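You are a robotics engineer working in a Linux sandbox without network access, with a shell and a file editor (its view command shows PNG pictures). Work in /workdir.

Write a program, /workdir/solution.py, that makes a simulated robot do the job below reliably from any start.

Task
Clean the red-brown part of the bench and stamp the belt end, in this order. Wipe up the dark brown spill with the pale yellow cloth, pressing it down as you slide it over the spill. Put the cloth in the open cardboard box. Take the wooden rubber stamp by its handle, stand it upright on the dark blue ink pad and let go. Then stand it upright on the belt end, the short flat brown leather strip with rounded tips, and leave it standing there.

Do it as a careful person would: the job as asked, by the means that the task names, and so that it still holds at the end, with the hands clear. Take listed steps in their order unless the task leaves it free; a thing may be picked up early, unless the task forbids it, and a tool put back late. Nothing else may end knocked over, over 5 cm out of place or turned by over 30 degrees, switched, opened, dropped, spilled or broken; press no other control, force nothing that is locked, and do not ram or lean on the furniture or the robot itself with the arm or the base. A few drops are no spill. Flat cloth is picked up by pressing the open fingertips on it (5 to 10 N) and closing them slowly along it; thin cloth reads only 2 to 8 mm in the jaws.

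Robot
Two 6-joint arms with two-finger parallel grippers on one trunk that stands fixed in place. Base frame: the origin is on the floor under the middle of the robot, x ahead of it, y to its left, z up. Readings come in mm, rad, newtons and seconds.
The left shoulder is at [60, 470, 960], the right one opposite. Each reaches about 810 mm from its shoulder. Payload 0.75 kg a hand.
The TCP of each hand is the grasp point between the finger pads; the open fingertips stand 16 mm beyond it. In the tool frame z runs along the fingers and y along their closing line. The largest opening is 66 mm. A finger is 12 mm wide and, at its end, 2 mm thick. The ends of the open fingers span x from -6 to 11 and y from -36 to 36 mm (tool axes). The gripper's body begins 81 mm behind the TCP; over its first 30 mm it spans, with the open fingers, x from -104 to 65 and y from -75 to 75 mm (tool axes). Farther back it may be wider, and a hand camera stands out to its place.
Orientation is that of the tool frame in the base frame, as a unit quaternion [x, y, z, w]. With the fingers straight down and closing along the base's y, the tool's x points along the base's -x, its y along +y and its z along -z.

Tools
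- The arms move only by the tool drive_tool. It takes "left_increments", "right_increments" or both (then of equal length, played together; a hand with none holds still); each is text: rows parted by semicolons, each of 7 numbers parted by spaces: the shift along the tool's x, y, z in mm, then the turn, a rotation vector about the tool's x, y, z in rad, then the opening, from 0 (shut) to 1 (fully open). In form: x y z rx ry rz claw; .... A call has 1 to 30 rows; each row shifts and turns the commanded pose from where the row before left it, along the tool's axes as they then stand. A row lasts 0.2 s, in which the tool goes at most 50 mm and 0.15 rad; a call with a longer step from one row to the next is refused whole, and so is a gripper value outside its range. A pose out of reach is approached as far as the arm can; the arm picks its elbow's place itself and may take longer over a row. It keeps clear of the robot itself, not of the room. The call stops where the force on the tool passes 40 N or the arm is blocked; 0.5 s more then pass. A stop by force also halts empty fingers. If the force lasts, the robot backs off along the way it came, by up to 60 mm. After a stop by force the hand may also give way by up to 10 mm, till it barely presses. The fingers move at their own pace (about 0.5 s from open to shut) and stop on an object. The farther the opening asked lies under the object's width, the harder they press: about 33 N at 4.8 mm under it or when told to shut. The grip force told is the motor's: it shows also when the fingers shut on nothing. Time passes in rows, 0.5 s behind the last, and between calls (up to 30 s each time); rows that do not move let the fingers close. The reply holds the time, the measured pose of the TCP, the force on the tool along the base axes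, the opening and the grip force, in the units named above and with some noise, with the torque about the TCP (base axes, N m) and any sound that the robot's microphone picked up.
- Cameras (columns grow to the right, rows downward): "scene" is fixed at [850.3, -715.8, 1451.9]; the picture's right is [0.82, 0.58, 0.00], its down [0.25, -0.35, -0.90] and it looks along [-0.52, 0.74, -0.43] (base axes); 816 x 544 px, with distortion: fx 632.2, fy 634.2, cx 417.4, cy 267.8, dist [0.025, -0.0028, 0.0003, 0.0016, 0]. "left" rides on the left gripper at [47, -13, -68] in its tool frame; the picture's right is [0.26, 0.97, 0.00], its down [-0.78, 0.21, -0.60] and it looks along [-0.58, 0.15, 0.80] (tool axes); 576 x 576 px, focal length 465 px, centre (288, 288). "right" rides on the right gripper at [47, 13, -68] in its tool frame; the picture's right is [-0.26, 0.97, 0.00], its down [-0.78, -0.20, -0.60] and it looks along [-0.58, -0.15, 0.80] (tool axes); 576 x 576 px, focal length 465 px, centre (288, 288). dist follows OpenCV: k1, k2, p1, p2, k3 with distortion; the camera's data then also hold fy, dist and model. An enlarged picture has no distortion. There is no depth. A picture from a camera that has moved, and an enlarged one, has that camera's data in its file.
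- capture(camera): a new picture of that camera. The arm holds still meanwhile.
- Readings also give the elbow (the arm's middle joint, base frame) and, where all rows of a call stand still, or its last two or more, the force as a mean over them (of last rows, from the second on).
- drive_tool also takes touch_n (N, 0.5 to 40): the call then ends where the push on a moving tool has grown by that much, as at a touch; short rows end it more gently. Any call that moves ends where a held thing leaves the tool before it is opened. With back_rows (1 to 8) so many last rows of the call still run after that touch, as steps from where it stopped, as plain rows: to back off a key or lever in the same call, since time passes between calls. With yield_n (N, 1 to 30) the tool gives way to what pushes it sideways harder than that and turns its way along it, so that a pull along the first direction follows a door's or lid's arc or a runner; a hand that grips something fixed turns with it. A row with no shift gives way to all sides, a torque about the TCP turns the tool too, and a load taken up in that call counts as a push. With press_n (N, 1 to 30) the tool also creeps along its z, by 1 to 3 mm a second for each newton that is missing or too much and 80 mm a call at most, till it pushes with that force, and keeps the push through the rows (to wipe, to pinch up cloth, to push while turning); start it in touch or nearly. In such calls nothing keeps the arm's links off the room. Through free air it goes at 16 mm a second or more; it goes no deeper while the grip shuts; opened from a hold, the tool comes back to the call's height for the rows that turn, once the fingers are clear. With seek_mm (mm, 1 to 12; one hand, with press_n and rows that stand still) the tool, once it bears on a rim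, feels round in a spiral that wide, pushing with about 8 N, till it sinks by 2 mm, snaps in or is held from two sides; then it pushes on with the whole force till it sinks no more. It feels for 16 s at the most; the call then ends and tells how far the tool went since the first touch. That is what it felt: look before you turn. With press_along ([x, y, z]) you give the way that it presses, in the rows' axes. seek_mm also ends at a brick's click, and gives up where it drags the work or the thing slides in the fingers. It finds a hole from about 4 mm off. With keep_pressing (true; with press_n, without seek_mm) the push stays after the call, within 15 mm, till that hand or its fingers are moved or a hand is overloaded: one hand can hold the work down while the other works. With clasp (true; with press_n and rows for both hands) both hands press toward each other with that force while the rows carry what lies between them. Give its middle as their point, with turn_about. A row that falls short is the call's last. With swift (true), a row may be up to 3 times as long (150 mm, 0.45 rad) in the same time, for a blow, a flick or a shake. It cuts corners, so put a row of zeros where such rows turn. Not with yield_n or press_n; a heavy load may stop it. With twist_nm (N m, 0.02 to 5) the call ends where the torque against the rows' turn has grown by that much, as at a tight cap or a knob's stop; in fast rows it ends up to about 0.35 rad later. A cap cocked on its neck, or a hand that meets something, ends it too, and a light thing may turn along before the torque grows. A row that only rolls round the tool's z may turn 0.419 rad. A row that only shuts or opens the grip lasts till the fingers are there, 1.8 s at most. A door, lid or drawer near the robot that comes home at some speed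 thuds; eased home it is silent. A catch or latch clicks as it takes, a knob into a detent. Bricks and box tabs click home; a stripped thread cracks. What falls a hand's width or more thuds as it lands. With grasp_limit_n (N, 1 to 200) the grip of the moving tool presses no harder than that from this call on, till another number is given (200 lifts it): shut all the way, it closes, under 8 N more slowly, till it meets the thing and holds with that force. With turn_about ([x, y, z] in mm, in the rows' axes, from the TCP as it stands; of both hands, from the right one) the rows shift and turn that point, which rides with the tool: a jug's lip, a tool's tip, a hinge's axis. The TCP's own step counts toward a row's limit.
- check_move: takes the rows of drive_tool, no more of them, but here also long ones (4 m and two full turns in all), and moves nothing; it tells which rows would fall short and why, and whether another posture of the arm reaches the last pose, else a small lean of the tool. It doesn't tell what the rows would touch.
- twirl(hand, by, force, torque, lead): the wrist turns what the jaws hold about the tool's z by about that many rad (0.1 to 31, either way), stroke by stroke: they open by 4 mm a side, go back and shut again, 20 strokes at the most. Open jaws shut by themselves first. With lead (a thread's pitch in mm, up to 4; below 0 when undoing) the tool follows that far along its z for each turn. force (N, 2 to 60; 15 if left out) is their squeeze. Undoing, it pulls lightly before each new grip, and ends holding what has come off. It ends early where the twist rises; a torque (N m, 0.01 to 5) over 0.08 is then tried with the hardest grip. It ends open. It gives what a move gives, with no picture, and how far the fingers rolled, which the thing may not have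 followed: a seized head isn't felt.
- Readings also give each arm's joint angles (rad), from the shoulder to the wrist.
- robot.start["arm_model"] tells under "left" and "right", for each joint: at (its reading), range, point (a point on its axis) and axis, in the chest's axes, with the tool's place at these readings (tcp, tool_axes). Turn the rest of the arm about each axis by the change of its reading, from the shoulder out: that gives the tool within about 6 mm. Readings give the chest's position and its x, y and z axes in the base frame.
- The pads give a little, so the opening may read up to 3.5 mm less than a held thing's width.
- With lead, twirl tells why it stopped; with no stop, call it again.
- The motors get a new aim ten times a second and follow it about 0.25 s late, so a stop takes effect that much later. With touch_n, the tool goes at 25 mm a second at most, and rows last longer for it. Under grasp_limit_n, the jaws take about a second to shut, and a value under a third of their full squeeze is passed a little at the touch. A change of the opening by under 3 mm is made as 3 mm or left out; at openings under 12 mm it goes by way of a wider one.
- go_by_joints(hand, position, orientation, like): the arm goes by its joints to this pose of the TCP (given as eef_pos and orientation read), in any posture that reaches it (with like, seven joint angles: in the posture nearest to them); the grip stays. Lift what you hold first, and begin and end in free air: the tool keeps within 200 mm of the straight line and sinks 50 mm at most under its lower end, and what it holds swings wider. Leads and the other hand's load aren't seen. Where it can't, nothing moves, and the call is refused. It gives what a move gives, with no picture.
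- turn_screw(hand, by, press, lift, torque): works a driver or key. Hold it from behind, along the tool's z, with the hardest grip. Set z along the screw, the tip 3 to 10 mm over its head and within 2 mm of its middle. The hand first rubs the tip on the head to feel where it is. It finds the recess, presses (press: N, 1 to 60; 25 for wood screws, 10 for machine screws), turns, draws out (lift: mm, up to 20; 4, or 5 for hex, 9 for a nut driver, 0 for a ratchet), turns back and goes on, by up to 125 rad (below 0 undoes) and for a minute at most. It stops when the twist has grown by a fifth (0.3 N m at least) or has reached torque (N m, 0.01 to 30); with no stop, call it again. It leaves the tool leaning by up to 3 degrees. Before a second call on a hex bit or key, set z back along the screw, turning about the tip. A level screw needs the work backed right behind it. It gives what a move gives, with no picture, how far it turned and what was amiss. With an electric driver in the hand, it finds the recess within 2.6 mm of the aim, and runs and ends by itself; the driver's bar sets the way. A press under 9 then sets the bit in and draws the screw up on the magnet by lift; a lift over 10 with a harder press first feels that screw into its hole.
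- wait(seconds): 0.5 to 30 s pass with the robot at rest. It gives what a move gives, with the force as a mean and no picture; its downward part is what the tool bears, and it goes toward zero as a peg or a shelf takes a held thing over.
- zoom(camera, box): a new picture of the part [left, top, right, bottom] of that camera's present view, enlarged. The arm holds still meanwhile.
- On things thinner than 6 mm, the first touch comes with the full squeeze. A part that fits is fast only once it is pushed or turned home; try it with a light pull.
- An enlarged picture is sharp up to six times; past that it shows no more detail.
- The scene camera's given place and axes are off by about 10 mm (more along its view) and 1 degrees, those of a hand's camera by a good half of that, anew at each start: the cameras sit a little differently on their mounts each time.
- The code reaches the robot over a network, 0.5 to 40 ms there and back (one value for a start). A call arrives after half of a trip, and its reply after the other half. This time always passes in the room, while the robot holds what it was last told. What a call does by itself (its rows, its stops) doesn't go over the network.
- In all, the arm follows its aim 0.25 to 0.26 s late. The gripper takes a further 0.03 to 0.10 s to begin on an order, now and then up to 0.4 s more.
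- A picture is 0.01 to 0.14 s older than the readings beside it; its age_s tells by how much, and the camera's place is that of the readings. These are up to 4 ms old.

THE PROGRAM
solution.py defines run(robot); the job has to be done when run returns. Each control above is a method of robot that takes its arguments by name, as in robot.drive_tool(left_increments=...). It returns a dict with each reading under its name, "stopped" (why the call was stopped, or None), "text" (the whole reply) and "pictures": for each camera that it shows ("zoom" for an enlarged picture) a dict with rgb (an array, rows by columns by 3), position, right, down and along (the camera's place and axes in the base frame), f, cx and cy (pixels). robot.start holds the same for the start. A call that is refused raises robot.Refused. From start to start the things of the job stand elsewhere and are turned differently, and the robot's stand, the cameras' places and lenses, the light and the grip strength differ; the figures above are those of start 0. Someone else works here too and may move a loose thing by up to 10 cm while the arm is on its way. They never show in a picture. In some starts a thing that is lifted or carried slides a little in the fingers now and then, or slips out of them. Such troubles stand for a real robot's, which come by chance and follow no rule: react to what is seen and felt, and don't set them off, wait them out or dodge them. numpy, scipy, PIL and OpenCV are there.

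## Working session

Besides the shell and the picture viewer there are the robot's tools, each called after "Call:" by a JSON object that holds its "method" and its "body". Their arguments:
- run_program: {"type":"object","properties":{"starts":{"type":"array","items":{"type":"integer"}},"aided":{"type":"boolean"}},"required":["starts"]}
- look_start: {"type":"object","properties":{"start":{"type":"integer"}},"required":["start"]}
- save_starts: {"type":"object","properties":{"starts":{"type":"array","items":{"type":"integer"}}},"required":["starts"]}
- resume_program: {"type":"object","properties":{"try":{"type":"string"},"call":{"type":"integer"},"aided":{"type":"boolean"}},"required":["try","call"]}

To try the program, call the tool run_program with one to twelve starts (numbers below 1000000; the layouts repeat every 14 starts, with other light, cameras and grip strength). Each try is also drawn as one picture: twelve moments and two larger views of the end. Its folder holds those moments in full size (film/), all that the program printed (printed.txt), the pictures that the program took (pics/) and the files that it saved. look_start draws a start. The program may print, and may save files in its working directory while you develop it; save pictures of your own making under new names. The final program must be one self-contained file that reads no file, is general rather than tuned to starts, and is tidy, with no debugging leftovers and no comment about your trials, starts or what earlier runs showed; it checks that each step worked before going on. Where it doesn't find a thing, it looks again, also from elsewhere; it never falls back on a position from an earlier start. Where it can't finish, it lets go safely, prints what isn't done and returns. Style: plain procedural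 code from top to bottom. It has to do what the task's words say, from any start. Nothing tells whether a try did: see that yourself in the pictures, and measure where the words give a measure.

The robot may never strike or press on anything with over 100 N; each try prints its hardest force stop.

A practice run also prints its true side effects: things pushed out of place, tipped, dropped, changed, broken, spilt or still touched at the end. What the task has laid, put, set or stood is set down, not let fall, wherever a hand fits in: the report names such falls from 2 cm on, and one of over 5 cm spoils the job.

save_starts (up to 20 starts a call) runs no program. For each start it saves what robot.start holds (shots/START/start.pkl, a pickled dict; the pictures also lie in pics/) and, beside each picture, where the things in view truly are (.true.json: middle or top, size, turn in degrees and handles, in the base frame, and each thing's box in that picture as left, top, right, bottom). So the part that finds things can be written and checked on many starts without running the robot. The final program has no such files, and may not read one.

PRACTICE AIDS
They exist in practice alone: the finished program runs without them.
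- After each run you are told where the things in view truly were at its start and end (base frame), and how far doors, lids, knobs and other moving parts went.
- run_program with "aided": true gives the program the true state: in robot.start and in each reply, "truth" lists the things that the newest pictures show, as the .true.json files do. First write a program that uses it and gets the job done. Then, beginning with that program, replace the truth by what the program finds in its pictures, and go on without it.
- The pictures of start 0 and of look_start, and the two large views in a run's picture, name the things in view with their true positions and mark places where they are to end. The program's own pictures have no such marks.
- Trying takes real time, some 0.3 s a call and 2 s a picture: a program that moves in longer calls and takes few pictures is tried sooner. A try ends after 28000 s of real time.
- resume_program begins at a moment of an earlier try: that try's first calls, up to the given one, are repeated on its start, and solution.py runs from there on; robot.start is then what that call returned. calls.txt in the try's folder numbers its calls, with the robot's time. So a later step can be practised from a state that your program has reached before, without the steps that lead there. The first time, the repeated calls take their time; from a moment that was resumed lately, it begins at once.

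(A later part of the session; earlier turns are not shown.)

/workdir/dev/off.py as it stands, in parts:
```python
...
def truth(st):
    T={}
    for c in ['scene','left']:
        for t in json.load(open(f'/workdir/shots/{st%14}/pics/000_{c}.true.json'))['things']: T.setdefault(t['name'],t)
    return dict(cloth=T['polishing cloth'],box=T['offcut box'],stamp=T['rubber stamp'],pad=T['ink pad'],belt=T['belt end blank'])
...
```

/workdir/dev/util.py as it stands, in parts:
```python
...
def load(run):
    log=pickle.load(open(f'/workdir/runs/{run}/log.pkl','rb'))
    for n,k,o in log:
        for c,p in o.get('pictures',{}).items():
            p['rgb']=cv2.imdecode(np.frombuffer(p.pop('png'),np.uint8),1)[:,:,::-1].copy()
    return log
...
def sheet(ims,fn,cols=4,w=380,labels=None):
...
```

```bash
cd /workdir/dev && cat p3_see.py
```

```text
# ---------------------------------------------------------------- finding the things

def plate(length, width, z, rounding=1.0):
    """Points round a level rectangle with rounded corners."""
    angles = np.radians(np.add.outer([0, 90, 180, 270], np.linspace(0, 90, 5)))
    centres = np.array([[1, 1], [-1, 1], [-1, -1], [1, -1]]) * [length / 2 - rounding, width / 2 - rounding]
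    points = (centres[:, None] + rounding * np.dstack([np.cos(angles), np.sin(angles)])).reshape(-1, 2)
    return np.c_[points, np.full(len(points), z)]


def turned_piece(*profile):
    return np.vstack([plate(2 * radius, 2 * radius, z, radius) for z, radius in profile])


WOOD, WOOD_HUE = np.array([1.0, 0.575, 0.37]), 18.0
GRID = 2                                    # the size of a cell of the map
SEARCH = 40                                 # pixels to both sides of an outline in which it is looked for

# Each thing's size, its colour, the face by which it is searched for, and the convex parts that it is fitted by.
SHAPES = {
    "box": SimpleNamespace(size=(200, 140, 70), colour="tan", score=0.45, face=plate(198, 138, 70), parts=[plate(198, 138, 70)]),
    "pad": SimpleNamespace(size=(90, 60, 14), colour="blue", score=0.5, face=plate(78.5, 48.5, 13),
                           parts=[plate(78.5, 48.5, 13)]),
    "belt": SimpleNamespace(size=(160, 38, 4), colour="smooth", score=0.38, face=plate(160, 38, 4, 13.5),
                            parts=[plate(160, 38, 4, 13.5)]),
    "stamp": SimpleNamespace(size=(62, 30, 78), colour="tan", score=0.42, face=plate(62, 30, 19), parts=[
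        np.vstack([plate(62, 30, 4, 2), plate(62, 30, 19, 2)]), turned_piece((19, 8), (34, 6.5)),
        turned_piece((34, 6.5), (50, 8)), turned_piece((50, 8), (62, 14), (72, 13), (78, 4))]),
}


def ramp(value, low, high):
    return np.clip((value - low) / (high - low), 0, 1).astype(np.float32)


def describe(view, wood):
    """Adds maps of edges and colours to the view, after balancing its colours by that of the wood."""
    rgb = np.minimum(cv2.GaussianBlur(view.rgb * np.float32(WOOD * wood[0] / wood), (0, 0), 1.0), 255)
    red, green, blue = rgb.transpose(2, 0, 1)
    chroma = rgb.max(axis=2) - rgb.min(axis=2)
    hue = np.degrees(np.arctan2(1.732 * (green - blue), 2 * red - green - blue)) - WOOD_HUE
    wooden = (np.abs(hue) < 5) & (chroma > 45)
    wood_red = np.median(red[wooden]) if wooden.sum() > 2000 else wood[0]
    greenness = np.log((green + 5) / (red + 5) / WOOD[1])
    channels = np.dstack([np.log(rgb + 20), np.clip(hue, -15, 30) * ramp(chroma, 10, 40) / 25])
    slope = (cv2.Sobel(channels, -1, 1, 0) + 1j * cv2.Sobel(channels, -1, 0, 1)) / 8
    view.edges = np.complex64((slope ** 2).sum(axis=2) / ((np.abs(slope) ** 2).sum(axis=2) + 0.03 ** 2))
    grain = np.hypot(cv2.GaussianBlur(view.edges.real, (0, 0), 2), cv2.GaussianBlur(view.edges.imag, (0, 0), 2))
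    view.colours = {
        "wood": ramp(np.abs(hue), 8, 5) * ramp(chroma, 15, 30),
        "smooth": ramp(grain, 0.15, 0.04) * ramp(np.abs(hue), 9, 5) * ramp(chroma, 20, 35),
        "tan": ramp(hue, 3, 8) * ramp(hue, 32, 24) * ramp(chroma, 15, 30),
        "blue": ramp(blue / (red + 5), 1.0, 1.3) * ramp(blue, 20, 35),
        "yellow": ramp(hue, 14, 19) * ramp(hue, 65, 55) * ramp(greenness, 0.32, 0.4) * ramp(red / wood_red, 0.3, 0.5),
        "spill": ramp(greenness, -0.25, -0.42) * ramp(np.abs(hue), 14, 10)}
    black = (red < 0.42 * wood_red) & (chroma < 0.2 * wood_red) & (view.colours["blue"] < 0.3)
    _, labels = cv2.connectedComponents(cv2.morphologyEx(black.astype(np.uint8), cv2.MORPH_OPEN, disc(21)))
    fingers = np.isin(labels, labels[:, [0, -1]]) & (labels > 0)
    view.clear = 1 - cv2.dilate(fingers.astype(np.float32), disc(9))
    return view


def merged(views, layers, z):
    """The mean of the views' layers on the level plane at z, and how many views see each place."""
    stacks = [np.float32(np.dstack([*maps, view.clear]) * view.clear[..., None]) for view, maps in zip(views, layers)]
    total = sum(from_above(view, stack, z, 1.0) for view, stack in zip(views, stacks))
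    total = cv2.blur(total, (3, 3))[::GRID, ::GRID]
    return total[..., :-1] / np.maximum(total[..., -1:], 1), total[..., -1]


def level_edges(view):
    """The view's edges with their directions as they run on a level plane."""
    rows, columns = np.indices(view.edges.shape)
    across = np.exp(0.5j * np.angle(view.edges))
    lines = np.dstack([across.real, across.imag, -across.real * columns - across.imag * rows])
    normals = lines @ view.lens @ view.axes.T
    return np.abs(view.edges) * np.exp(2j * np.arctan2(normals[..., 1], normals[..., 0]))


def round_hull(pixels, points, step):
    """Evenly spaced points round the convex hull of the pixels, and the outward directions there."""
    order = cv2.convexHull(pixels.astype(np.float32), returnPoints=False)[:, 0]
    order = np.r_[order, order[0]]
    sides = np.diff(pixels[order], axis=0) @ [1, 1j]
    ends = np.r_[0, np.cumsum(np.linalg.norm(np.diff(points[order], axis=0), axis=1))]
    stops = np.arange(step / 2, ends[-1], step)
    between = np.array([np.interp(stops, ends, coordinate) for coordinate in points[order].T]).T
    return between, (-1j * sides / np.abs(sides))[np.searchsorted(ends, stops) - 1], pixels[order].astype(np.float32)


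def balanced(outward):
    """Weights by which the short sides of an outline count as much as the long ones."""
    weights = 1 / (np.outer(outward, outward.conj()).real ** 8).sum(axis=1)
    return weights / weights.sum()


def likely_poses(rig, views, shape, z):
    """The poses on the bench at which the shape's face best matches the views' edges and colour."""
    layers = [(edges.real, edges.imag, view.colours[shape.colour]) for view in views for edges in [level_edges(view)]]
    maps = cv2.GaussianBlur(merged(views, layers, z + shape.face[0, 2])[0], (0, 0), 0.7)
    half = int(np.hypot(*shape.size[:2]) / 4) + 3
    points, outward, hull = round_hull(shape.face[:, :2] / 2, shape.face[:, :2] / 2, 0.5)
    weights = balanced(outward)
    best, best_yaw = np.full(maps.shape[:2], -9.0), np.zeros(maps.shape[:2])
    for yaw in np.arange(0, np.pi, 2.5 / half):
        rotation, edges = turn(UP * yaw)[:2, :2], weights * (outward * np.exp(1j * yaw)) ** 2
        kernels = np.zeros((3, 2 * half + 1, 2 * half + 1), np.float32)
        for kernel, part in zip(kernels, (edges.real, edges.imag)):
            np.add.at(kernel, tuple(np.round(points @ rotation.T + half).astype(int).T[::-1]), part)
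        cv2.fillConvexPoly(kernels[2], np.round(hull @ rotation.T + half).astype(np.int32), 0.3 / cv2.contourArea(hull))
        match = sum(cv2.filter2D(maps[..., k], -1, kernels[k], borderType=cv2.BORDER_CONSTANT) for k in range(3))
        best_yaw[match > best], best = yaw, np.maximum(match, best)
    best[rig.inland < -shape.size[1] / 2] = -9.0
    poses = []
    for _ in range(5):
        row, column = np.unravel_index(best.argmax(), best.shape)
        poses.append(standing([*MAP_CORNER + [GRID * column, GRID * row], z], best_yaw[row, column]))
        cv2.circle(best, (int(column), int(row)), 6, -9.0, -1)
    return poses


def sample(layer, pixels):
    """The layer's values at pixels that are given as complex numbers."""
    return cv2.remap(layer, np.float32(pixels.real), np.float32(pixels.imag), cv2.INTER_LINEAR)


def evidence(view, shape, place, axes):
    """The points of the shape's outline that the view shows, their outward directions and weights, and how
    much the picture looks like that outline at each pixel's step along these directions."""
    parts = [place + part @ axes.T for part in shape.parts]
    if ((np.vstack(parts) - view.place) @ view.axes[:, 2]).min() < 20:
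        return None
    hulls = [round_hull(project(view, part), part, sum(shape.size[:2]) / 50) for part in parts]
    points, outward = (np.concatenate(column) for column in list(zip(*hulls))[:2])
    pixels = project(view, points)
    outer = np.array([all(cv2.pointPolygonTest(hull, pixel, True) < 0.5 for _, _, hull in hulls)
                      for pixel in pixels.tolist()])
    points, outward = points[outer], outward[outer]
    lines = (pixels[outer] @ [1, 1j])[:, None] + outward[:, None] * np.arange(-SEARCH - 3, SEARCH + 4)
    edges = sample(view.edges.real, lines) + 1j * sample(view.edges.imag, lines)
    colour, clear = sample(view.colours[shape.colour], lines), sample(view.clear, lines)[:, 3:-3]
    match = clear * (0.7 * (edges / outward[:, None] ** 2).real[:, 3:-3] + 0.3 * (colour[:, :-6] - colour[:, 6:]))
    shown = clear[:, SEARCH] > 0.9
    return (points[shown], outward[shown], balanced(outward)[shown], match[shown]) if shown.sum() > 5 else None


def share(views, colour, points):
    """How much of that colour the views show at the points."""
    seen = [(sample(view.colours[colour], pixels), sample(view.clear, pixels))
            for view in views for pixels in [(project(view, points) @ [1, 1j])[:, None]]]
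    return sum((value * clear).sum() for value, clear in seen) / max(sum(clear.sum() for _, clear in seen), 1)


def fit(views, shape, place, axes, spread):
    """Shifts and turns the shape, by about the spread, till its outline lies best on the views."""
    chance = np.random.default_rng(0)
    for scale in (1, 0.6, 0.35, 0.2, 0.1, 0.05):
        changes = chance.normal(size=(600, 6)) * spread * scale
        changes[0] = 0
        scores, seen = np.zeros(len(changes)), [0.0]
        middle = place + axes[:, 2] * shape.size[2] / 2
        for view, found in [(view, evidence(view, shape, place, axes)) for view in views]:
            if found:
                points, outward, weights, match = found
                moves = [*np.eye(3), *(np.cross(axis, points - middle) for axis in np.eye(3))]
                slopes = [(project(view, points + 0.01 * move) - project(view, points)) @ [1, 1j] for move in moves]
                shifts = changes @ (slopes / outward).real / 0.01
                match = gaussian_filter1d(match, 0.3 + min(0.25 * shifts.std(), 8), axis=1)
                steps = np.clip(np.round(shifts).astype(int) + SEARCH, 0, 2 * SEARCH)
                scores += match[np.arange(len(points)), steps] @ weights
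                seen.append(weights.sum())
        change = changes[np.argsort(-scores, kind="stable")[:6]].mean(axis=0) if sum(seen) else np.zeros(6)
        place, axes = middle + change[:3] + turn(change[3:]) @ (place - middle), turn(change[3:]) @ axes
    inside = np.vstack([shape.face * [part, part, 1] for part in (0.3, 0.5, 0.7)])
    colour = share(views, shape.colour, place + inside @ axes.T)
    score = scores.max() / max(sum(seen), 0.5) * min(1.0, colour / 0.5)
    return SimpleNamespace(place=place, axes=axes, score=score, seen=max(seen), colour=colour)


def map_worktop(rig, views):
    """Notes for each place on the map how far inside the red-brown part of the bench it lies."""
    wood = colour_map(views, "wood", rig.bench)[0] > 0.7
    hull = cv2.convexHull(cv2.findNonZero(biggest_patch(wood, 9)))
    top = cv2.fillConvexPoly(np.zeros(wood.shape, np.uint8), hull, 1)
    rig.inland = GRID * (cv2.distanceTransform(top, cv2.DIST_L2, 3) - cv2.distanceTransform(1 - top, cv2.DIST_L2, 3))


def colour_map(views, colour, z):
    maps, seen = merged(views, [[view.colours[colour]] for view in views], z)
    return maps[..., 0], seen


def biggest_patch(mask, narrowest):
    """The mask's biggest patch, without what is narrower than so many cells."""
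    mask = cv2.morphologyEx(cv2.morphologyEx(np.uint8(mask), cv2.MORPH_CLOSE, disc(3)), cv2.MORPH_OPEN, disc(narrowest))
    count, labels, stats, _ = cv2.connectedComponentsWithStats(mask)
    return np.uint8(labels == 1 + stats[1:, cv2.CC_STAT_AREA].argmax()) if count > 1 else mask


def places_of(rig, mask):
    cells = np.argwhere(mask)[:, ::-1]
    return np.c_[MAP_CORNER + GRID * cells, np.full(len(cells), rig.bench)]


def standing(place, yaw):
    return np.array(place, float), turn(UP * yaw)


def without(views, rig, names):
    """The views with those things' pictures marked as hidden."""
    views = [SimpleNamespace(**{**vars(view), "clear": view.clear.copy()}) for view in views]
    for name in set(names) & set(rig.things):
        thing, shape = rig.things[name], SHAPES[name]
        for part in shape.parts if name == "stamp" else [np.vstack([shape.face, shape.face * [1, 1, 0]])]:
            points = thing.place + part @ thing.axes.T
            for view in views:
                if ((points - view.place) @ view.axes[:, 2]).min() > 20:
                    hull = cv2.convexHull(np.int32(project(view, points)))
                    cv2.polylines(cv2.fillConvexPoly(view.clear, hull, 0), [hull], True, 0, 5)
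    return views


def find_patch(rig, views, name):
    """The cloth or the spill: its middle and the places that it covers, or None."""
    colour, narrowest, least_area = {"cloth": ("yellow", 9, 1000), "spill": ("spill", 5, 200)}[name]
    amount, _ = colour_map(without(views, rig, ["box", "stamp"]), colour, rig.bench)
    places = places_of(rig, biggest_patch((amount > 0.5) & (rig.inland > 0), narrowest))
    return SimpleNamespace(place=places.mean(axis=0), places=places) if len(places) * GRID ** 2 > least_area else None


def is_good(name, found):
    return found.score > SHAPES[name].score and found.seen > 0.55


def refit(rig, views, name, place, axes):
    """The thing as the views show it near that pose, or None."""
    shape = SHAPES[name]
    views = views if name == "stamp" else without(views, rig, ["stamp"])
    found = fit(views, shape, place, axes, np.array([2.5, 2.5, 0, 0, 0, 4 / shape.size[0]]))
    return found if is_good(name, found) else None


def search(rig, views, name):
    """The thing, wherever on the bench the views show it, or None."""
    if name not in SHAPES:
        return find_patch(rig, views, name)
    found = []
    for level in [0, 13] if name == "stamp" else [0]:
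        found += [refit(rig, views, name, *pose) for pose in likely_poses(rig, views, SHAPES[name], rig.bench + level)]
    return max(filter(None, found), key=lambda thing: thing.score * thing.seen, default=None)
```

```bash
cd /workdir/dev && cat exp5.py logwrap.py util.py off.py mkcal.py t5.py build.sh; ls ../runs
```

```text
SURVEY = [(-28, 290, 295, 0, 0), (-52, 300, 275, 0, -10), (-47, 430, 245, 0, 10), (-45, 520, 225, 25, 0),
          (-35, 440, 215, 0, 50), (-18, 430, 235, -5, 0), (-30, 400, 205, 0, -35)]
import time
def snap(rig):
    rig.reading = rig.robot.wait(seconds=0.5)
    return hand_view(rig, rig.robot.capture(camera="left")["pictures"]["left"])
def mv(rig,tag,tcp,tool,**k):
    n=len(rig.robot.log); ok=move(rig,tcp,tool,**k)
    errs=[]
    keep=rig.reading
    for nm,kw,o in rig.robot.log[n:]:
        rig.reading=o; a,A=hand_pose(rig); errs.append((a-tcp).round(1).tolist())
    rig.reading=keep
    print(tag,ok,errs,keep['stopped'])
def run(robot):
    np.set_printoptions(suppress=True,precision=2,linewidth=200)
    rig=make_rig(robot); views=[hand_view(rig,robot.start['pictures']['left'])]
    for az,r,h,lean,roll in SURVEY:
        tcp=rig.shoulder*[1,1,0]+r*heading(np.radians(az))+UP*(rig.bench+h)
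        follow(rig,[(tcp,tool_axes(rig,tcp,np.radians(lean),np.radians(roll)))]); views.append(snap(rig))
    t=time.process_time(); calibrate(rig,views); print('cal',time.process_time()-t,rig.bench,np.degrees(rig.offsets),rig.dbg[0][6:9],rig.dbg[1][13:21]*1.5,np.median(np.abs(rig.dbg[1][21:]))*1.5)
    robot.capture(camera='scene')
    T={t['name']:t for t in robot.start['truth']}
    for name,h,back in (('polishing cloth',120,60),('offcut box',170,90),('rubber stamp',150,40),('rubber stamp',115,0),('ink pad',130,40),('belt end blank',130,40)):
        if name not in T: continue
        c=np.array(T[name]['centre'],float); c[2]=rig.bench+h; c-=back*heading(bearing(rig,c))
        mv(rig,name,c,tool_axes(rig,c,least_lean(rig,c)),within=2.0); snap(rig)

# ---- development wrapper (not part of the final program) ----
import pickle as _pk
class _Log:
    def __init__(s, r):
        s._r = r; s.start = r.start; s.Refused = r.Refused; s.log = [('start', {}, s._pack(r.start))]
    def _pack(s, out):
        o = dict(out)
        o['pictures'] = {}
        for c, p in (out.get('pictures') or {}).items():
            q = dict(p); q['png'] = cv2.imencode('.png', np.ascontiguousarray(q.pop('rgb')[:, :, ::-1]))[1].tobytes(); o['pictures'][c] = q
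        return o
    def __getattr__(s, n):
        f = getattr(s._r, n)
        def g(**k):
            out = f(**k); s.log.append((n, k, s._pack(out))); return out
        return g
_run = run
def run(robot):
    r = _Log(robot)
    try:
        _run(r)
    finally:
        _pk.dump(r.log, open('log.pkl', 'wb'))
import pickle,cv2,numpy as np,json,glob
from scipy.spatial.transform import Rotation as Rot
def load(run):
    log=pickle.load(open(f'/workdir/runs/{run}/log.pkl','rb'))
    for n,k,o in log:
        for c,p in o.get('pictures',{}).items():
            p['rgb']=cv2.imdecode(np.frombuffer(p.pop('png'),np.uint8),1)[:,:,::-1].copy()
    return log
def shots(log,cam='left'):
    last=None;out=[]
    for i,(n,k,o) in enumerate(log):
        if 'left_eef_pos' in o: last=o
        if cam in o.get('pictures',{}): out.append((i,o['pictures'][cam],last))
    return out
def sheet(ims,fn,cols=4,w=380,labels=None):
    o=[]
    for i,im in enumerate(ims):
        if im.ndim==2: im=np.dstack([im]*3)
        im=cv2.resize(np.ascontiguousarray(im[:,:,::-1]).astype(np.uint8),(w,int(w*ims[0].shape[0]/ims[0].shape[1])),interpolation=cv2.INTER_AREA)
        cv2.putText(im,str(labels[i] if labels else i),(4,18),0,0.6,(0,255,0),2); o.append(im)
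    while len(o)%cols: o.append(o[0]*0)
    cv2.imwrite(fn,np.vstack([np.hstack(o[i:i+cols]) for i in range(0,len(o),cols)]),[1,90])
# offline helpers: calibrate from a logged run
from util import *
import time,os,types,sys
np.set_printoptions(suppress=True,linewidth=200,precision=2)
def module(*parts):
    m=types.ModuleType('sol'); exec(compile(''.join(open('/workdir/dev/'+p).read() for p in parts),'sol','exec'),m.__dict__); return m
SURV={i:('007' if i in (1,8,9) else '008')+f'_start{i}' for i in range(14)}
def truth(st):
    T={}
    for c in ['scene','left']:
        for t in json.load(open(f'/workdir/shots/{st%14}/pics/000_{c}.true.json'))['things']: T.setdefault(t['name'],t)
    return dict(cloth=T['polishing cloth'],box=T['offcut box'],stamp=T['rubber stamp'],pad=T['ink pad'],belt=T['belt end blank'])
def rig_views(m,run,n=8):
    L=load(run); rig=m.make_rig(types.SimpleNamespace(start=L[0][2])); V=[]
    for i,p,r in shots(L)[:n]:
        rig.reading=r; V.append(m.hand_view(rig,p))
    m.calibrate(rig,V)
    return L,rig,V
S2={s:('009' if s in (15,26) else '010')+f'_start{s}' for s in range(15,29)}
def cached(s): return pickle.load(open(f'/workdir/dev/cache/{s}.pkl','rb'))
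def draw(m,v,shape,place,axes,im=None,col=(0,255,0)):
    im=v.rgb.copy() if im is None else im
    P=m.evidence(v,shape,place,axes)
    if not P: return im
    P=P[0]
    for q in m.project(v,P): 
        if abs(q).max()<3000: cv2.circle(im,(int(q[0]*16),int(q[1]*16)),14,col,-1,cv2.LINE_AA,4)
    return im
def yawof(axes): return np.degrees(np.arctan2(axes[1,0],axes[0,0]))
from off import *
m=module('p1_arm.py','p2_cam.py'); os.makedirs('cache',exist_ok=True)
sc=np.r_[[57.3]*6,1,1,1,[57.3]*3,1]
for s,r in S2.items():
    t=time.time(); L,rig,V=rig_views(m,r); t=time.time()-t
    print(s,'%.1f'%t,(rig.dbg[0]*sc)[1:],(rig.dbg[1][13:21]*.7).round(1),np.median(np.abs(rig.dbg[1][21:])).round(2),flush=True)
    for i,p,rd in shots(L)[8:]:
        rig.reading=rd; V.append(m.hand_view(rig,p))
    rig.reading={k:v for k,v in rig.reading.items() if k!='pictures'}; rig.robot=None
    pickle.dump((rig,V,shots(L,'scene')[-1][1]),open(f'cache/{s}.pkl','wb'))
from off import *
m=module('p1_arm.py','p2_cam.py','p3_see.py')
for s in map(int,sys.argv[1:]):
    rig,V,sc=cached(s); T=truth(s); t=time.time(); V=[m.describe(v,rig.wood) for v in V]; m.map_worktop(rig,V[:8]); o=[]
    for n in ('stamp','box','pad','belt','cloth','spill'):
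        f=rig.things[n]=m.search(rig,V[:8],n)
        if f is None: o.append(n+' NONE'); del rig.things[n]
    F=rig.things; sh=rig.shoulder
    dj=np.mean([m.wrap(m.bearing(rig,F[n].place)-m.bearing(rig,T[n]['centre']),6.283) for n in ('stamp','box','pad','belt') if n in F]); R=m.turn([0,0,-dj])
    for n,f in F.items():
        c=np.array(T[n]['centre'] if n in T else np.array(T['cloth']['centre'])+[-168,-39,0]); e=(R@(f.place-sh)+sh-c)[:2]
        o.append('%s %s'%(n,e.round(1))+(' %.1f s%.2f c%.2f'%(m.wrap(yawof(f.axes)-np.degrees(dj)-T[n]['yaw'],180),f.score,f.colour) if n in m.SHAPES else ' a%d'%(len(f.places)*4)))
    print(s,'%.0fs j0 %.1f'%(time.time()-t,np.degrees(dj)),' | '.join(o))
    # single-view scores at the true pose and best false scores
    for n,shp in m.SHAPES.items():
        if n not in F: continue
        sp=np.array([2.5,2.5,0,0,0,4/shp.size[0]]); tr=[];fa=[]
        for k,v in enumerate(V):
            vv=[v] if n=='stamp' else m.without([v],rig,['stamp'])
            f=m.fit(vv,shp,F[n].place,F[n].axes,sp)
            if f.seen>.55: tr.append('%d:%.2f/%.1f'%(k,f.score,np.linalg.norm(f.place-F[n].place)))
            if k in (2,3,5,10) and n!='box' or k==3:
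                for p,a in m.likely_poses(rig,vv,shp,rig.bench):
                    g=m.fit(vv,shp,p,a,sp)
                    if g.seen>.55 and np.linalg.norm(g.place-F[n].place)>8: fa.append(g.score)
        print('    ',n,' '.join(tr),' false',np.sort(fa)[::-1][:3],flush=True)
#!/bin/bash
# usage: build.sh part1 part2 ...  -> /workdir/solution.py
cd /workdir/dev; cat "$@" > ../solution.py; python -m py_compile ../solution.py && wc -l ../solution.py
002_start0
002_start1
003_start0
003_start1
004_start14
005_start6
006_start1
006_start8
006_start9
007_start1
007_start8
007_start9
008_start0
008_start10
008_start11
008_start12
008_start13
008_start2
008_start3
008_start4
008_start5
008_start6
008_start7
009_start15
009_start26
010_start16
010_start17
010_start18
010_start19
010_start20
010_start21
010_start22
010_start23
010_start24
010_start25
010_start27
010_start28
```

```bash
cd /workdir/dev && cat exp3.py exp4.py; ls ../runs/004_start14 ../runs/004_start14/pics ../runs/005_start6; cat ../runs/004_start14/printed.txt | head -80; cat ../shots/0/pics/000_scene.true.json | head -80
```

```text
def run(robot):
    S.robot=robot; S.r=robot.start; S.claw=1
    st=truth(robot.start,'rubber stamp'); pad=truth(robot.start,'ink pad'); belt=truth(robot.start,'belt end blank')
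    c=robot.start['pictures']['scene']
    t=V(420,230,1100)
    def yawR(a): return (Rot.from_euler('z',a)*Rot.from_euler('y',np.pi)).as_matrix()
    d=t-c['position']; a=np.arctan2(d[1],d[0])
    for k in (0,1,2):
        b=(a+k*np.pi/2+np.pi/2+0.5)%np.pi-np.pi/2-0.5 if k<2 else -0.5
        goto(t,yawR(b),tol=5); spy(t+V(0,0,90),135)
    s=np.array(st['centre']); s[2]=963
    R=orient(s,0)
    goto(s+V(0,0,90),R,tol=4); robot.capture(camera='left')
    goto(s+V(0,0,40),R,tol=2,step=10); robot.capture(camera='left');  spy(s-V(0,0,35),55)
    goto(s+V(0,0,-12),R,tol=2,step=8); robot.capture(camera='left'); spy(s-V(0,0,20),70)
    drive([[0]*6+[0.6],[0]*6+[0.45],[0]*6+[0],[0]*6+[0]],'grip',grasp_limit_n=20); robot.capture(camera='left'); spy(s-V(0,0,20),70)
    goto(s+V(0,0,30),R,n=1,step=8); robot.capture(camera='left'); spy(s+V(0,0,10),70)
    for o,z in ((pad,899),(belt,889)):
        q=np.array(o['centre']); q[2]=z+66
        az=np.degrees(np.arctan2(q[1]-470,q[0]-60))
        want=np.degrees(np.arctan2(s[1]-470,s[0]-60))+o['yaw']-st['yaw']
        want=(want-az+90)%180-90+az
        R=yawR(np.radians(want)); print('roll',want-az)
        goto(q+V(0,0,40),R,tol=3); robot.capture(camera='left')
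        goto(q+V(0,0,12),R,tol=2,step=6); robot.capture(camera='left'); spy(q-V(0,0,30),70)
        for i in range(10):
            p,Q=pose(); drive(rows(p,Q,p-V(0,0,3),Q,0,1.5),'down')
            if i in (4,9): robot.capture(camera='left'); spy(q-V(0,0,30),70)
        drive([[0]*6+[0.5],[0]*6+[1]],'open'); robot.capture(camera='left'); spy(q-V(0,0,30),70)
        if o is pad:
            goto(q,R,tol=2,step=6); drive([[0]*6+[0.6],[0]*6+[0.45],[0]*6+[0],[0]*6+[0]],'grip')
        goto(q+V(0,0,60),R,n=1,step=8)
    robot.capture(camera='left')
import pickle
def run(robot):
    S.robot=robot; S.r=robot.start; S.claw=1; setup(robot)
    p,R=pose(); rec=[]; rng=np.random.RandomState(1)
    def go(t,Rt,step=30):
        nonlocal p,R
        S.r=robot.drive_tool(left_increments=txt(rows(p,R,t,Rt,1,step))); p,R=t,Rt
        q=qread(); a=(ik(p,R,q),q,np.r_[S.r['left_wrist_force'],S.r['left_wrist_torque']])
        rec.append(a)
    def polar(az,r,z): return V(60+r*np.cos(np.radians(az)),470+r*np.sin(np.radians(az)),z)
    for az,r,z,tilt,roll in [(-28,290,1180,0,0),(-52,300,1160,0,-10),(-47,430,1130,0,10),(-45,520,1110,25,0),(-35,440,1100,0,50),(-18,430,1120,-5,0),(-30,400,1090,0,-35)]:
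        t=polar(az,r,z); go(t,orient(t,tilt,roll)); robot.capture(camera='left')
    t=polar(-20,250,1180); go(t,orient(t,0,0))
    robot.capture(camera='scene'); spy(V(540,120,900),230)
    if False:
        for az,r,z,tilt in [(-50,440,1020,0),(-20,500,1030,0),(-30,660,1020,32),(-45,700,1040,45)]:
            c=polar(az,r,z)
            for k in range(25):
                t=c+rng.uniform(-1,1,3)*rng.choice([5,15,25])*V(.6,.6,1); go(t,orient(t,tilt+rng.uniform(-3,3),rng.uniform(-3,3)),rng.choice([5,30]) if k else 30)
        for k in range(4):
            t=polar(-30+5*k,450+20*k,1080-10*k); Rt=orient(t,0)
            S.r=robot.go_by_joints(hand='left',position=list(t),orientation=list(Rot.from_matrix(Rt).as_quat()),like=S.r['left_joint angles']); print(S.r['time'],np.round(pose()[0]-t,1),S.r['left_wrist_force'])
            p,R=t,Rt; go(t,Rt);  print(np.round(pose()[0]-t,1))
    pickle.dump(rec,open('rec.pkl','wb'))
../runs/004_start14:
calls.txt
film
film.png
log.pkl
pics
printed.txt
solution.py

../runs/004_start14/pics:
000_left.json
000_left.png
000_right.json
000_right.png
000_scene.json
000_scene.png
007_left.json
007_left.png
011_zoom.json
011_zoom.png
012_left.json
012_left.png
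015_zoom.json
015_zoom.png
016_left.json
016_left.png
018_zoom.json
018_zoom.png
021_zoom.json
021_zoom.png
022_left.json
022_left.png
025_zoom.json
025_zoom.png
027_zoom.json
027_zoom.png
031_zoom.json
031_zoom.png
033_zoom.json
033_zoom.png
036_zoom.json
036_zoom.png
037_left.json
037_left.png
040_zoom.json
040_zoom.png
041_left.json
041_left.png
044_zoom.json
044_zoom.png
045_left.json
045_left.png
047_zoom.json
047_zoom.png
049_zoom.json
049_zoom.png
052_left.json
052_left.png
053_zoom.json
053_zoom.png
054_zoom.json
054_zoom.png

../runs/005_start6:
calls.txt
film
film.png
log.pkl
pics
printed.txt
solution.py
tilt 36.0
go       t3.2 [643.7, 256.4, 1029.9] F [-20.2, 7.0, -4.2] w 66.1 0.1  
go       t4.6 [710.0, 233.4, 939.3] F [-29.5, 9.5, -4.0] w 66.1 0.0  
go       t5.3 [703.6, 236.8, 909.4] F [34.2, -12.1, -0.4] w 66.1 0.1  
go       t6.0 [704.6, 237.0, 938.5] F [25.4, -8.3, 0.5] w 66.1 0.2  
go       t7.1 [704.0, 235.8, 919.9] F [32.1, -11.2, 0.5] w 66.1 0.1  
touch    t9.4 [704.5, 235.9, 910.0] F [0.5, 0.3, 1.1] w 66.1 0.1 stopped in row 9 (left hand): the force on the tool changed by as much as was asked; the commanded pose now lies on the row's line, as far along as the tool got ["stopped in row 9 (left hand): the force on the tool changed by as much as was asked; the commanded pose now lies on the row's line, as far along as the tool got"]
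press    t10.9 [708.4, 233.9, 908.3] F [21.3, -7.6, 9.7] w 65.9 0.1  
pinch    t20.1 [709.8, 229.4, 908.1] F [6.6, -2.9, 10.6] w 2.7 6.6  
go       t22.0 [679.4, 240.7, 926.8] F [24.8, -8.9, -2.2] w 2.3 5.2  
go       t25.2 [652.2, 250.7, 1043.2] F [2.2, -0.4, -8.4] w 2.3 4.7  
tilt 16.5
go       t26.5 [593.1, 173.8, 1049.1] F [-21.9, 12.1, -9.5] w 2.3 5.3  
go       t27.2 [594.8, 168.7, 1022.5] F [-23.0, 12.6, -8.4] w 2.3 5.6  
go       t29.8 [593.5, 169.8, 926.8] F [-20.8, 10.9, -3.4] w 2.3 4.6  
touch    t31.1 [593.6, 169.6, 925.1] F [-18.3, 9.8, -5.9] w 2.3 4.5 stopped in row 4 (left hand): the force on the tool changed by as much as was asked; the commanded pose now lies on the row's line, as far along as the tool got ["stopped in row 4 (left hand): the force on the tool changed by as much as was asked; the commanded pose now lies on the row's line, as far along as the tool got"]
press    t32.6 [595.4, 169.4, 918.7] F [5.8, -2.7, 5.2] w 2.3 5.1  
wipe     t35.7 [536.4, 202.1, 907.1] F [17.7, -10.4, 12.7] w 2.3 5.0  
go       t38.2 [533.7, 203.3, 1033.0] F [-7.4, 2.6, -8.0] w 2.3 4.8  
tilt 39.0
go       t40.6 [517.5, -29.1, 1105.8] F [-17.7, 19.6, -8.3] w 2.3 4.6  
go       t41.3 [522.6, -35.0, 1092.3] F [-18.5, 19.1, -6.5] w 2.3 5.1  
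go       t44.3 [524.2, -35.9, 974.0] F [-19.2, 20.9, -4.9] w 2.3 4.8  
open     t47.0 [524.5, -36.6, 973.6] F [-20.7, 21.9, -6.4] w 52.6 0.1  
go       t48.8 [444.8, 52.6, 1054.6] F [14.0, -13.1, 2.0] w 52.6 0.0  
go       t51.0 [382.3, 236.9, 1185.5] F [-16.2, 9.3, -16.2] w 52.6 0.0  
{"time_s": 0.0, "things": [{"name": "polishing cloth", "centre": [736.0, 224.0, 886.0], "corners": [[833.0, 226.0, 888.0], [732.0, 319.0, 886.0], [636.0, 221.0, 886.0], [737.0, 128.0, 886.0]], "top_z": 888.0, "own_corners": [[636.0, 221.0, 886.0], [737.0, 128.0, 886.0], [833.0, 226.0, 888.0], [732.0, 319.0, 886.0]], "lies_open": 1.0, "box": [661, 322, 801, 381]}, {"name": "offcut box", "centre": [536.0, -48.0, 920.0], "size": [200.0, 140.0, 70.0], "yaw": 6.0, "tilt": 0, "foot_top_z": [885.0, 955.0], "box": [442, 310, 618, 446]}, {"name": "rubber stamp", "centre": [542.0, 310.0, 924.0], "size": [62.0, 30.0, 78.0], "yaw": 172.0, "tilt": 0, "foot_top_z": [885.0, 963.0], "box": [605, 252, 645, 301]}, {"name": "ink pad", "centre": [452.0, 128.0, 892.0], "size": [90.0, 60.0, 14.0], "yaw": 24.0, "tilt": 0, "foot_top_z": [885.0, 899.0], "box": [505, 304, 560, 329]}, {"name": "belt end blank", "centre": [361.0, 78.0, 887.0], "size": [160.0, 38.0, 4.0], "yaw": -45.0, "tilt": 0, "foot_top_z": [885.0, 889.0], "box": [452, 293, 481, 332]}, {"name": "small leather offcut", "centre": [489.0, -21.0, 890.0], "size": [70.0, 48.0, 2.0], "yaw": 23.0, "tilt": 0, "foot_top_z": [889.0, 891.0], "box": [488, 358, 532, 379]}]}
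```

View /workdir/start0/pics/000_scene.png

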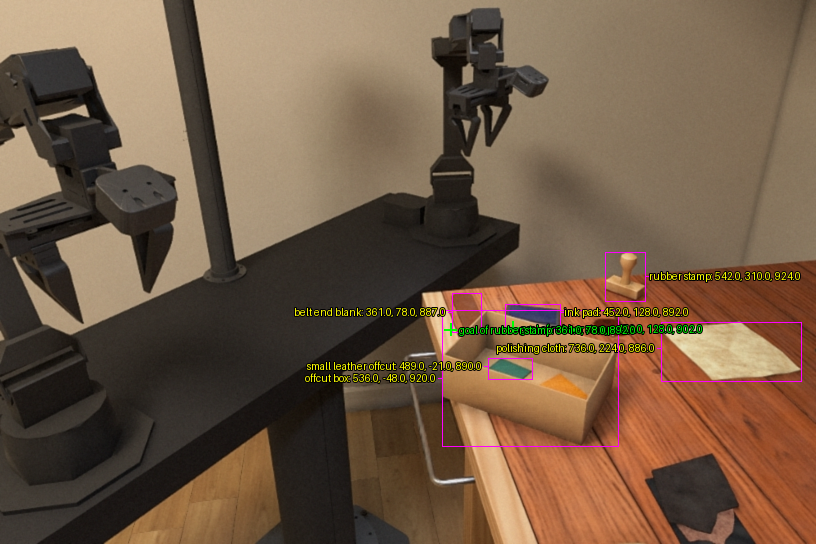

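```bash
cd /workdir/dev && cat exp2.py base.py; python - <<'E'
from util import *
L=load('004_start14')
ims=[];lab=[]
for i,(n,k,o) in enumerate(L):
    for c,p in o.get('pictures',{}).items():
        if i>0:
            im=p['rgb']
            if c=='zoom': im=im[:,137:137+542]
            ims.append(im); lab.append(f'{i} {c}')
sheet(ims,'a.jpg',6,320,lab)
E
```

```text
def run(robot):
    S.robot=robot; S.r=robot.start; S.claw=1
    c=np.array(truth(robot.start,'polishing cloth')['centre']); box=np.array(truth(robot.start,'offcut box')['centre'])
    spill=c+V(-168,-39,0)
    u=(c-SH)*[1,1,0]; r=np.linalg.norm(u); u/=r
    g=c-u*max(0,r-695)
    tilt=need(g+V(0,0,30)); R=orient(g,tilt); print('tilt',tilt)
    tcp=g-16*R[:,2]
    hi=tcp-u*60+V(0,0,130)
    goto(hi,R,tol=8)
    goto(tcp+V(0,0,40),R,tol=4); goto(tcp+V(0,0,20),R,tol=4,step=8)
    robot.capture(camera='left')
    p,Q=pose()
    drive(rows(p,Q,p-V(0,0,40),Q,1,2),'touch',touch_n=5)
    dn=list(pose()[1].T@V(0,0,-1))
    drive([[0]*6+[1]]*5,'press',press_n=7,press_along=dn)
    spy(g); robot.capture(camera='left')
    drive([[0]*6+[x] for x in np.linspace(0.95,0,15)]+[[0]*6+[0]]*3,'pinch',press_n=7,press_along=dn)
    spy(g); robot.capture(camera='left')
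    p,Q=pose(); goto(p-u*30+V(0,0,60),Q,n=1,step=10); spy(pose()[0])
    goto(p-u*60+V(0,0,140),Q,n=1,step=10); spy(pose()[0]-V(0,0,50)); robot.capture(camera='left')
    u=(spill-SH)*[1,1,0]; u/=np.linalg.norm(u); w=V(-u[1],u[0],0)
    tilt=need(spill+u*45+V(0,0,25)); R=orient(spill,tilt); print('tilt',tilt)
    a=spill+u*35-16*R[:,2]
    goto(a+V(0,0,120)+u*0,orient(spill,tilt+10),tol=8); spy(pose()[0]-V(0,0,50))
    goto(a+V(0,0,25),R,tol=4,step=10); spy(spill)
    p,Q=pose()
    drive(rows(p,Q,p-V(0,0,45),Q,0,2),'touch',touch_n=5)
    dn=list(pose()[1].T@V(0,0,-1))
    drive([[0]*6+[0]]*5,'press',press_n=8,press_along=dn); spy(spill)
    p,Q=pose()
    drive(rows(p,Q,p-u*75,Q,0,6),'wipe',press_n=8,press_along=dn); spy(spill)
    p,Q=pose(); goto(p+V(0,0,150),Q,n=1,step=15); spy(spill); robot.capture(camera='left')
    u=(box-SH)*[1,1,0]; r=np.linalg.norm(u); u/=r
    b=box-u*10; b[2]=960
    tilt=need(b); R=orient(b,tilt); print('tilt',tilt)
    b=b-16*R[:,2]
    goto(b+V(0,0,120),orient(b,need(b+V(0,0,120))),tol=8); spy(b); robot.capture(camera='left')
    goto(b,R,tol=4,step=10); spy(b-V(0,0,30)); robot.capture(camera='left')
    drive([[0]*6+[x] for x in np.linspace(0.1,0.8,6)],'open'); spy(b-V(0,0,30))
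    goto(b+V(0,0,100)-u*120,R,n=1); spy(b-V(0,0,30))
    t=V(390,230,1170); goto(t,orient(t),n=1); robot.capture(camera='left'); spy(spill,60)
    spy(truth(robot.start,'rubber stamp')['centre'],60)
import numpy as np, cv2, time
from scipy.spatial.transform import Rotation as Rot
SH=np.array([60,470,960.])
class S: pass
def pose(r=None):
    r=r or S.r
    return np.array(r['left_eef_pos']), Rot.from_quat(r['left_orientation']).as_matrix()
def orient(p,tilt=0,roll=0):
    az=np.arctan2(p[1]-SH[1],p[0]-SH[0])
    return (Rot.from_euler('z',az)*Rot.from_euler('y',np.pi-np.radians(tilt))*Rot.from_euler('z',np.radians(roll))).as_matrix()
def need(p,lim=590):
    for t in np.arange(0,80,0.5):
        if np.linalg.norm(p-200*orient(p,t)[:,2]-SH)<lim: return t
def rows(p0,R0,p1,R1,claw,step=30,turn=0.12):
    rv=Rot.from_matrix(R0.T@R1).as_rotvec()
    n=int(max(1,np.ceil(np.linalg.norm(p1-p0)/step),np.ceil(np.linalg.norm(rv)/turn)))
    out=[];R=R0
    for i in range(n):
        out.append([*(R.T@(p1-p0)/n),*(rv/n),claw]); R=R@Rot.from_rotvec(rv/n).as_matrix()
    return out
def txt(rs): return '; '.join(' '.join('%.5f'%v for v in r) for r in rs)
def drive(rs,tag='',**k):
    S.r=r=S.robot.drive_tool(left_increments=txt(rs),**k); S.claw=rs[-1][6]
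    print('%-8s t%.1f'%(tag,r['time']),r['left_eef_pos'],'F',r['left_wrist_force'],'w',r['left_width'],r['left_finger_force'],r['stopped'] or '',[l for l in r['text'].split('\n') if not l.startswith(('left_','right_','chest','time','left joints','truth'))] or '')
    return r
def goto(t,R,tol=3,step=30,n=4,tag='go',**k):
    for i in range(n):
        p,Q=pose()
        if i and np.linalg.norm(t-p)<tol: break
        drive(rows(p,Q,t,R,S.claw,step),tag,**k)
def spy(p,half=130):
    c=S.robot.start['pictures']['scene']; d=np.array(p)-c['position']; z=d@c['along']
    u=c['cx']+c['f']*(d@c['right'])/z; v=c['cy']+c['f']*(d@c['down'])/z; h=half*c['f']/z
    u=np.clip(u,1.5*h,816-1.5*h); v=np.clip(v,h,544-h)
    return S.robot.zoom(camera='scene',box=[int(u-1.5*h),int(v-h),int(u+1.5*h),int(v+h)])
def truth(r,name):
    T=r['truth']; T=T['things'] if isinstance(T,dict) else T
    return [t for t in T if t['name']==name][0]
def V(*a): return np.array(a,float)
```

View /workdir/dev/a.jpg

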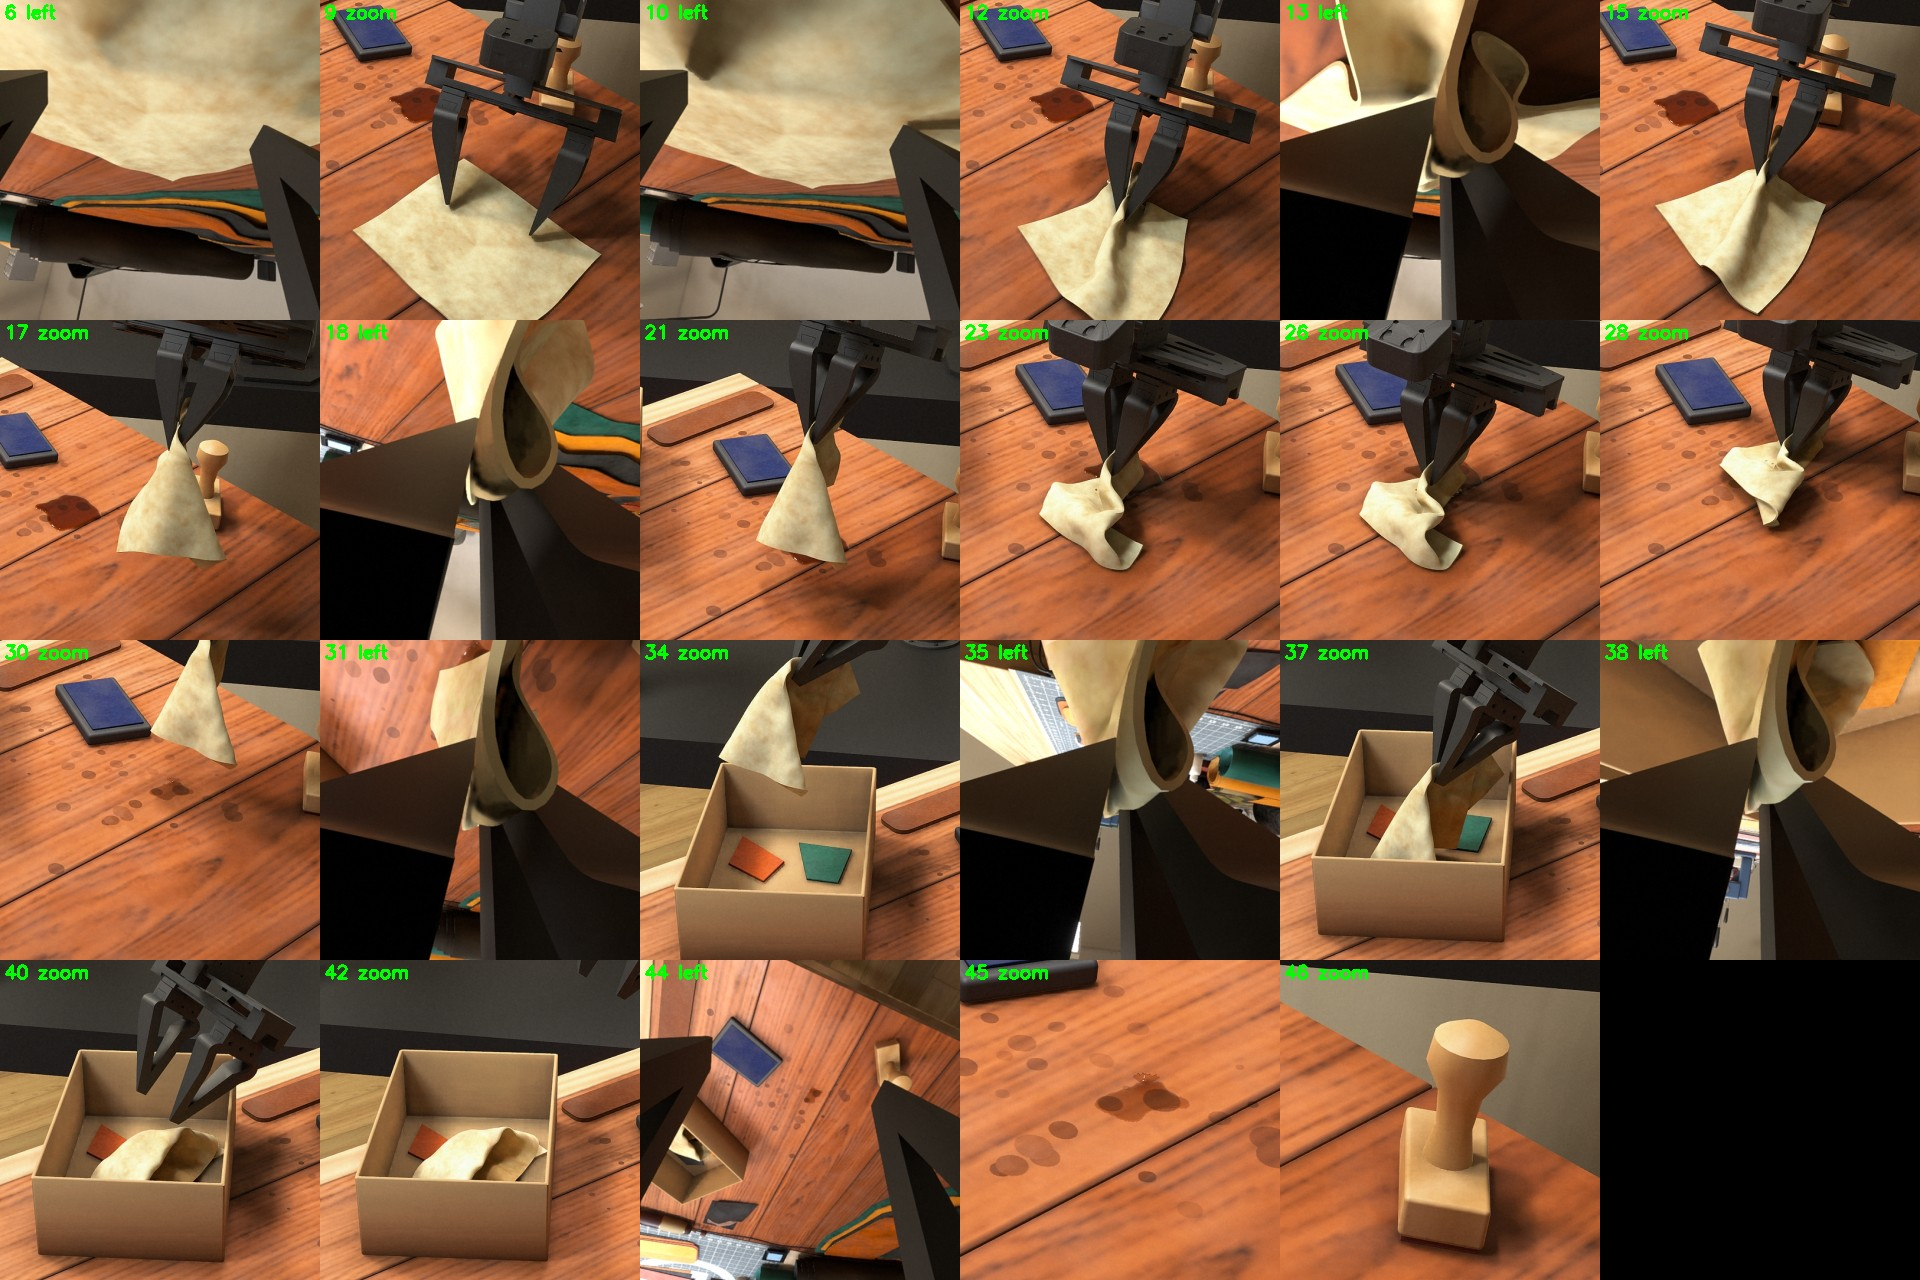

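```bash
cd /workdir/dev && cat > lay.py <<'E'
from off import *
ims=[]
for s in range(14):
    T=truth(s); im=np.full((700,700,3),255,np.uint8)
    def P(p): return (int(520-p[1]),int(900-p[0]))
    for n,t in T.items():
        c=np.array(t['centre'][:2])
        if n=='cloth': pts=[p[:2] for p in t['corners']]
        else:
            a=np.radians(t['yaw']); R=np.array([[np.cos(a),-np.sin(a)],[np.sin(a),np.cos(a)]]); h=np.array(t['size'][:2])/2
            pts=[c+R@(h*k) for k in ([1,1],[-1,1],[-1,-1],[1,-1])]
        cv2.polylines(im,[np.array([P(p) for p in pts])],True,dict(cloth=(200,200,0),box=(150,100,0),stamp=(255,0,0),pad=(0,0,255),belt=(100,0,0))[n],3)
    sp=np.array(T['cloth']['centre'][:2])+[-168,-39]; cv2.circle(im,P(sp),27,(90,30,0),-1)
    for r in (400,500,600,700): cv2.circle(im,P((60,470)),r,(200,200,200),1)
    ims.append(im)
sheet(ims,'a.jpg',5,380)
E
python lay.py
```

```text
(no output)
```

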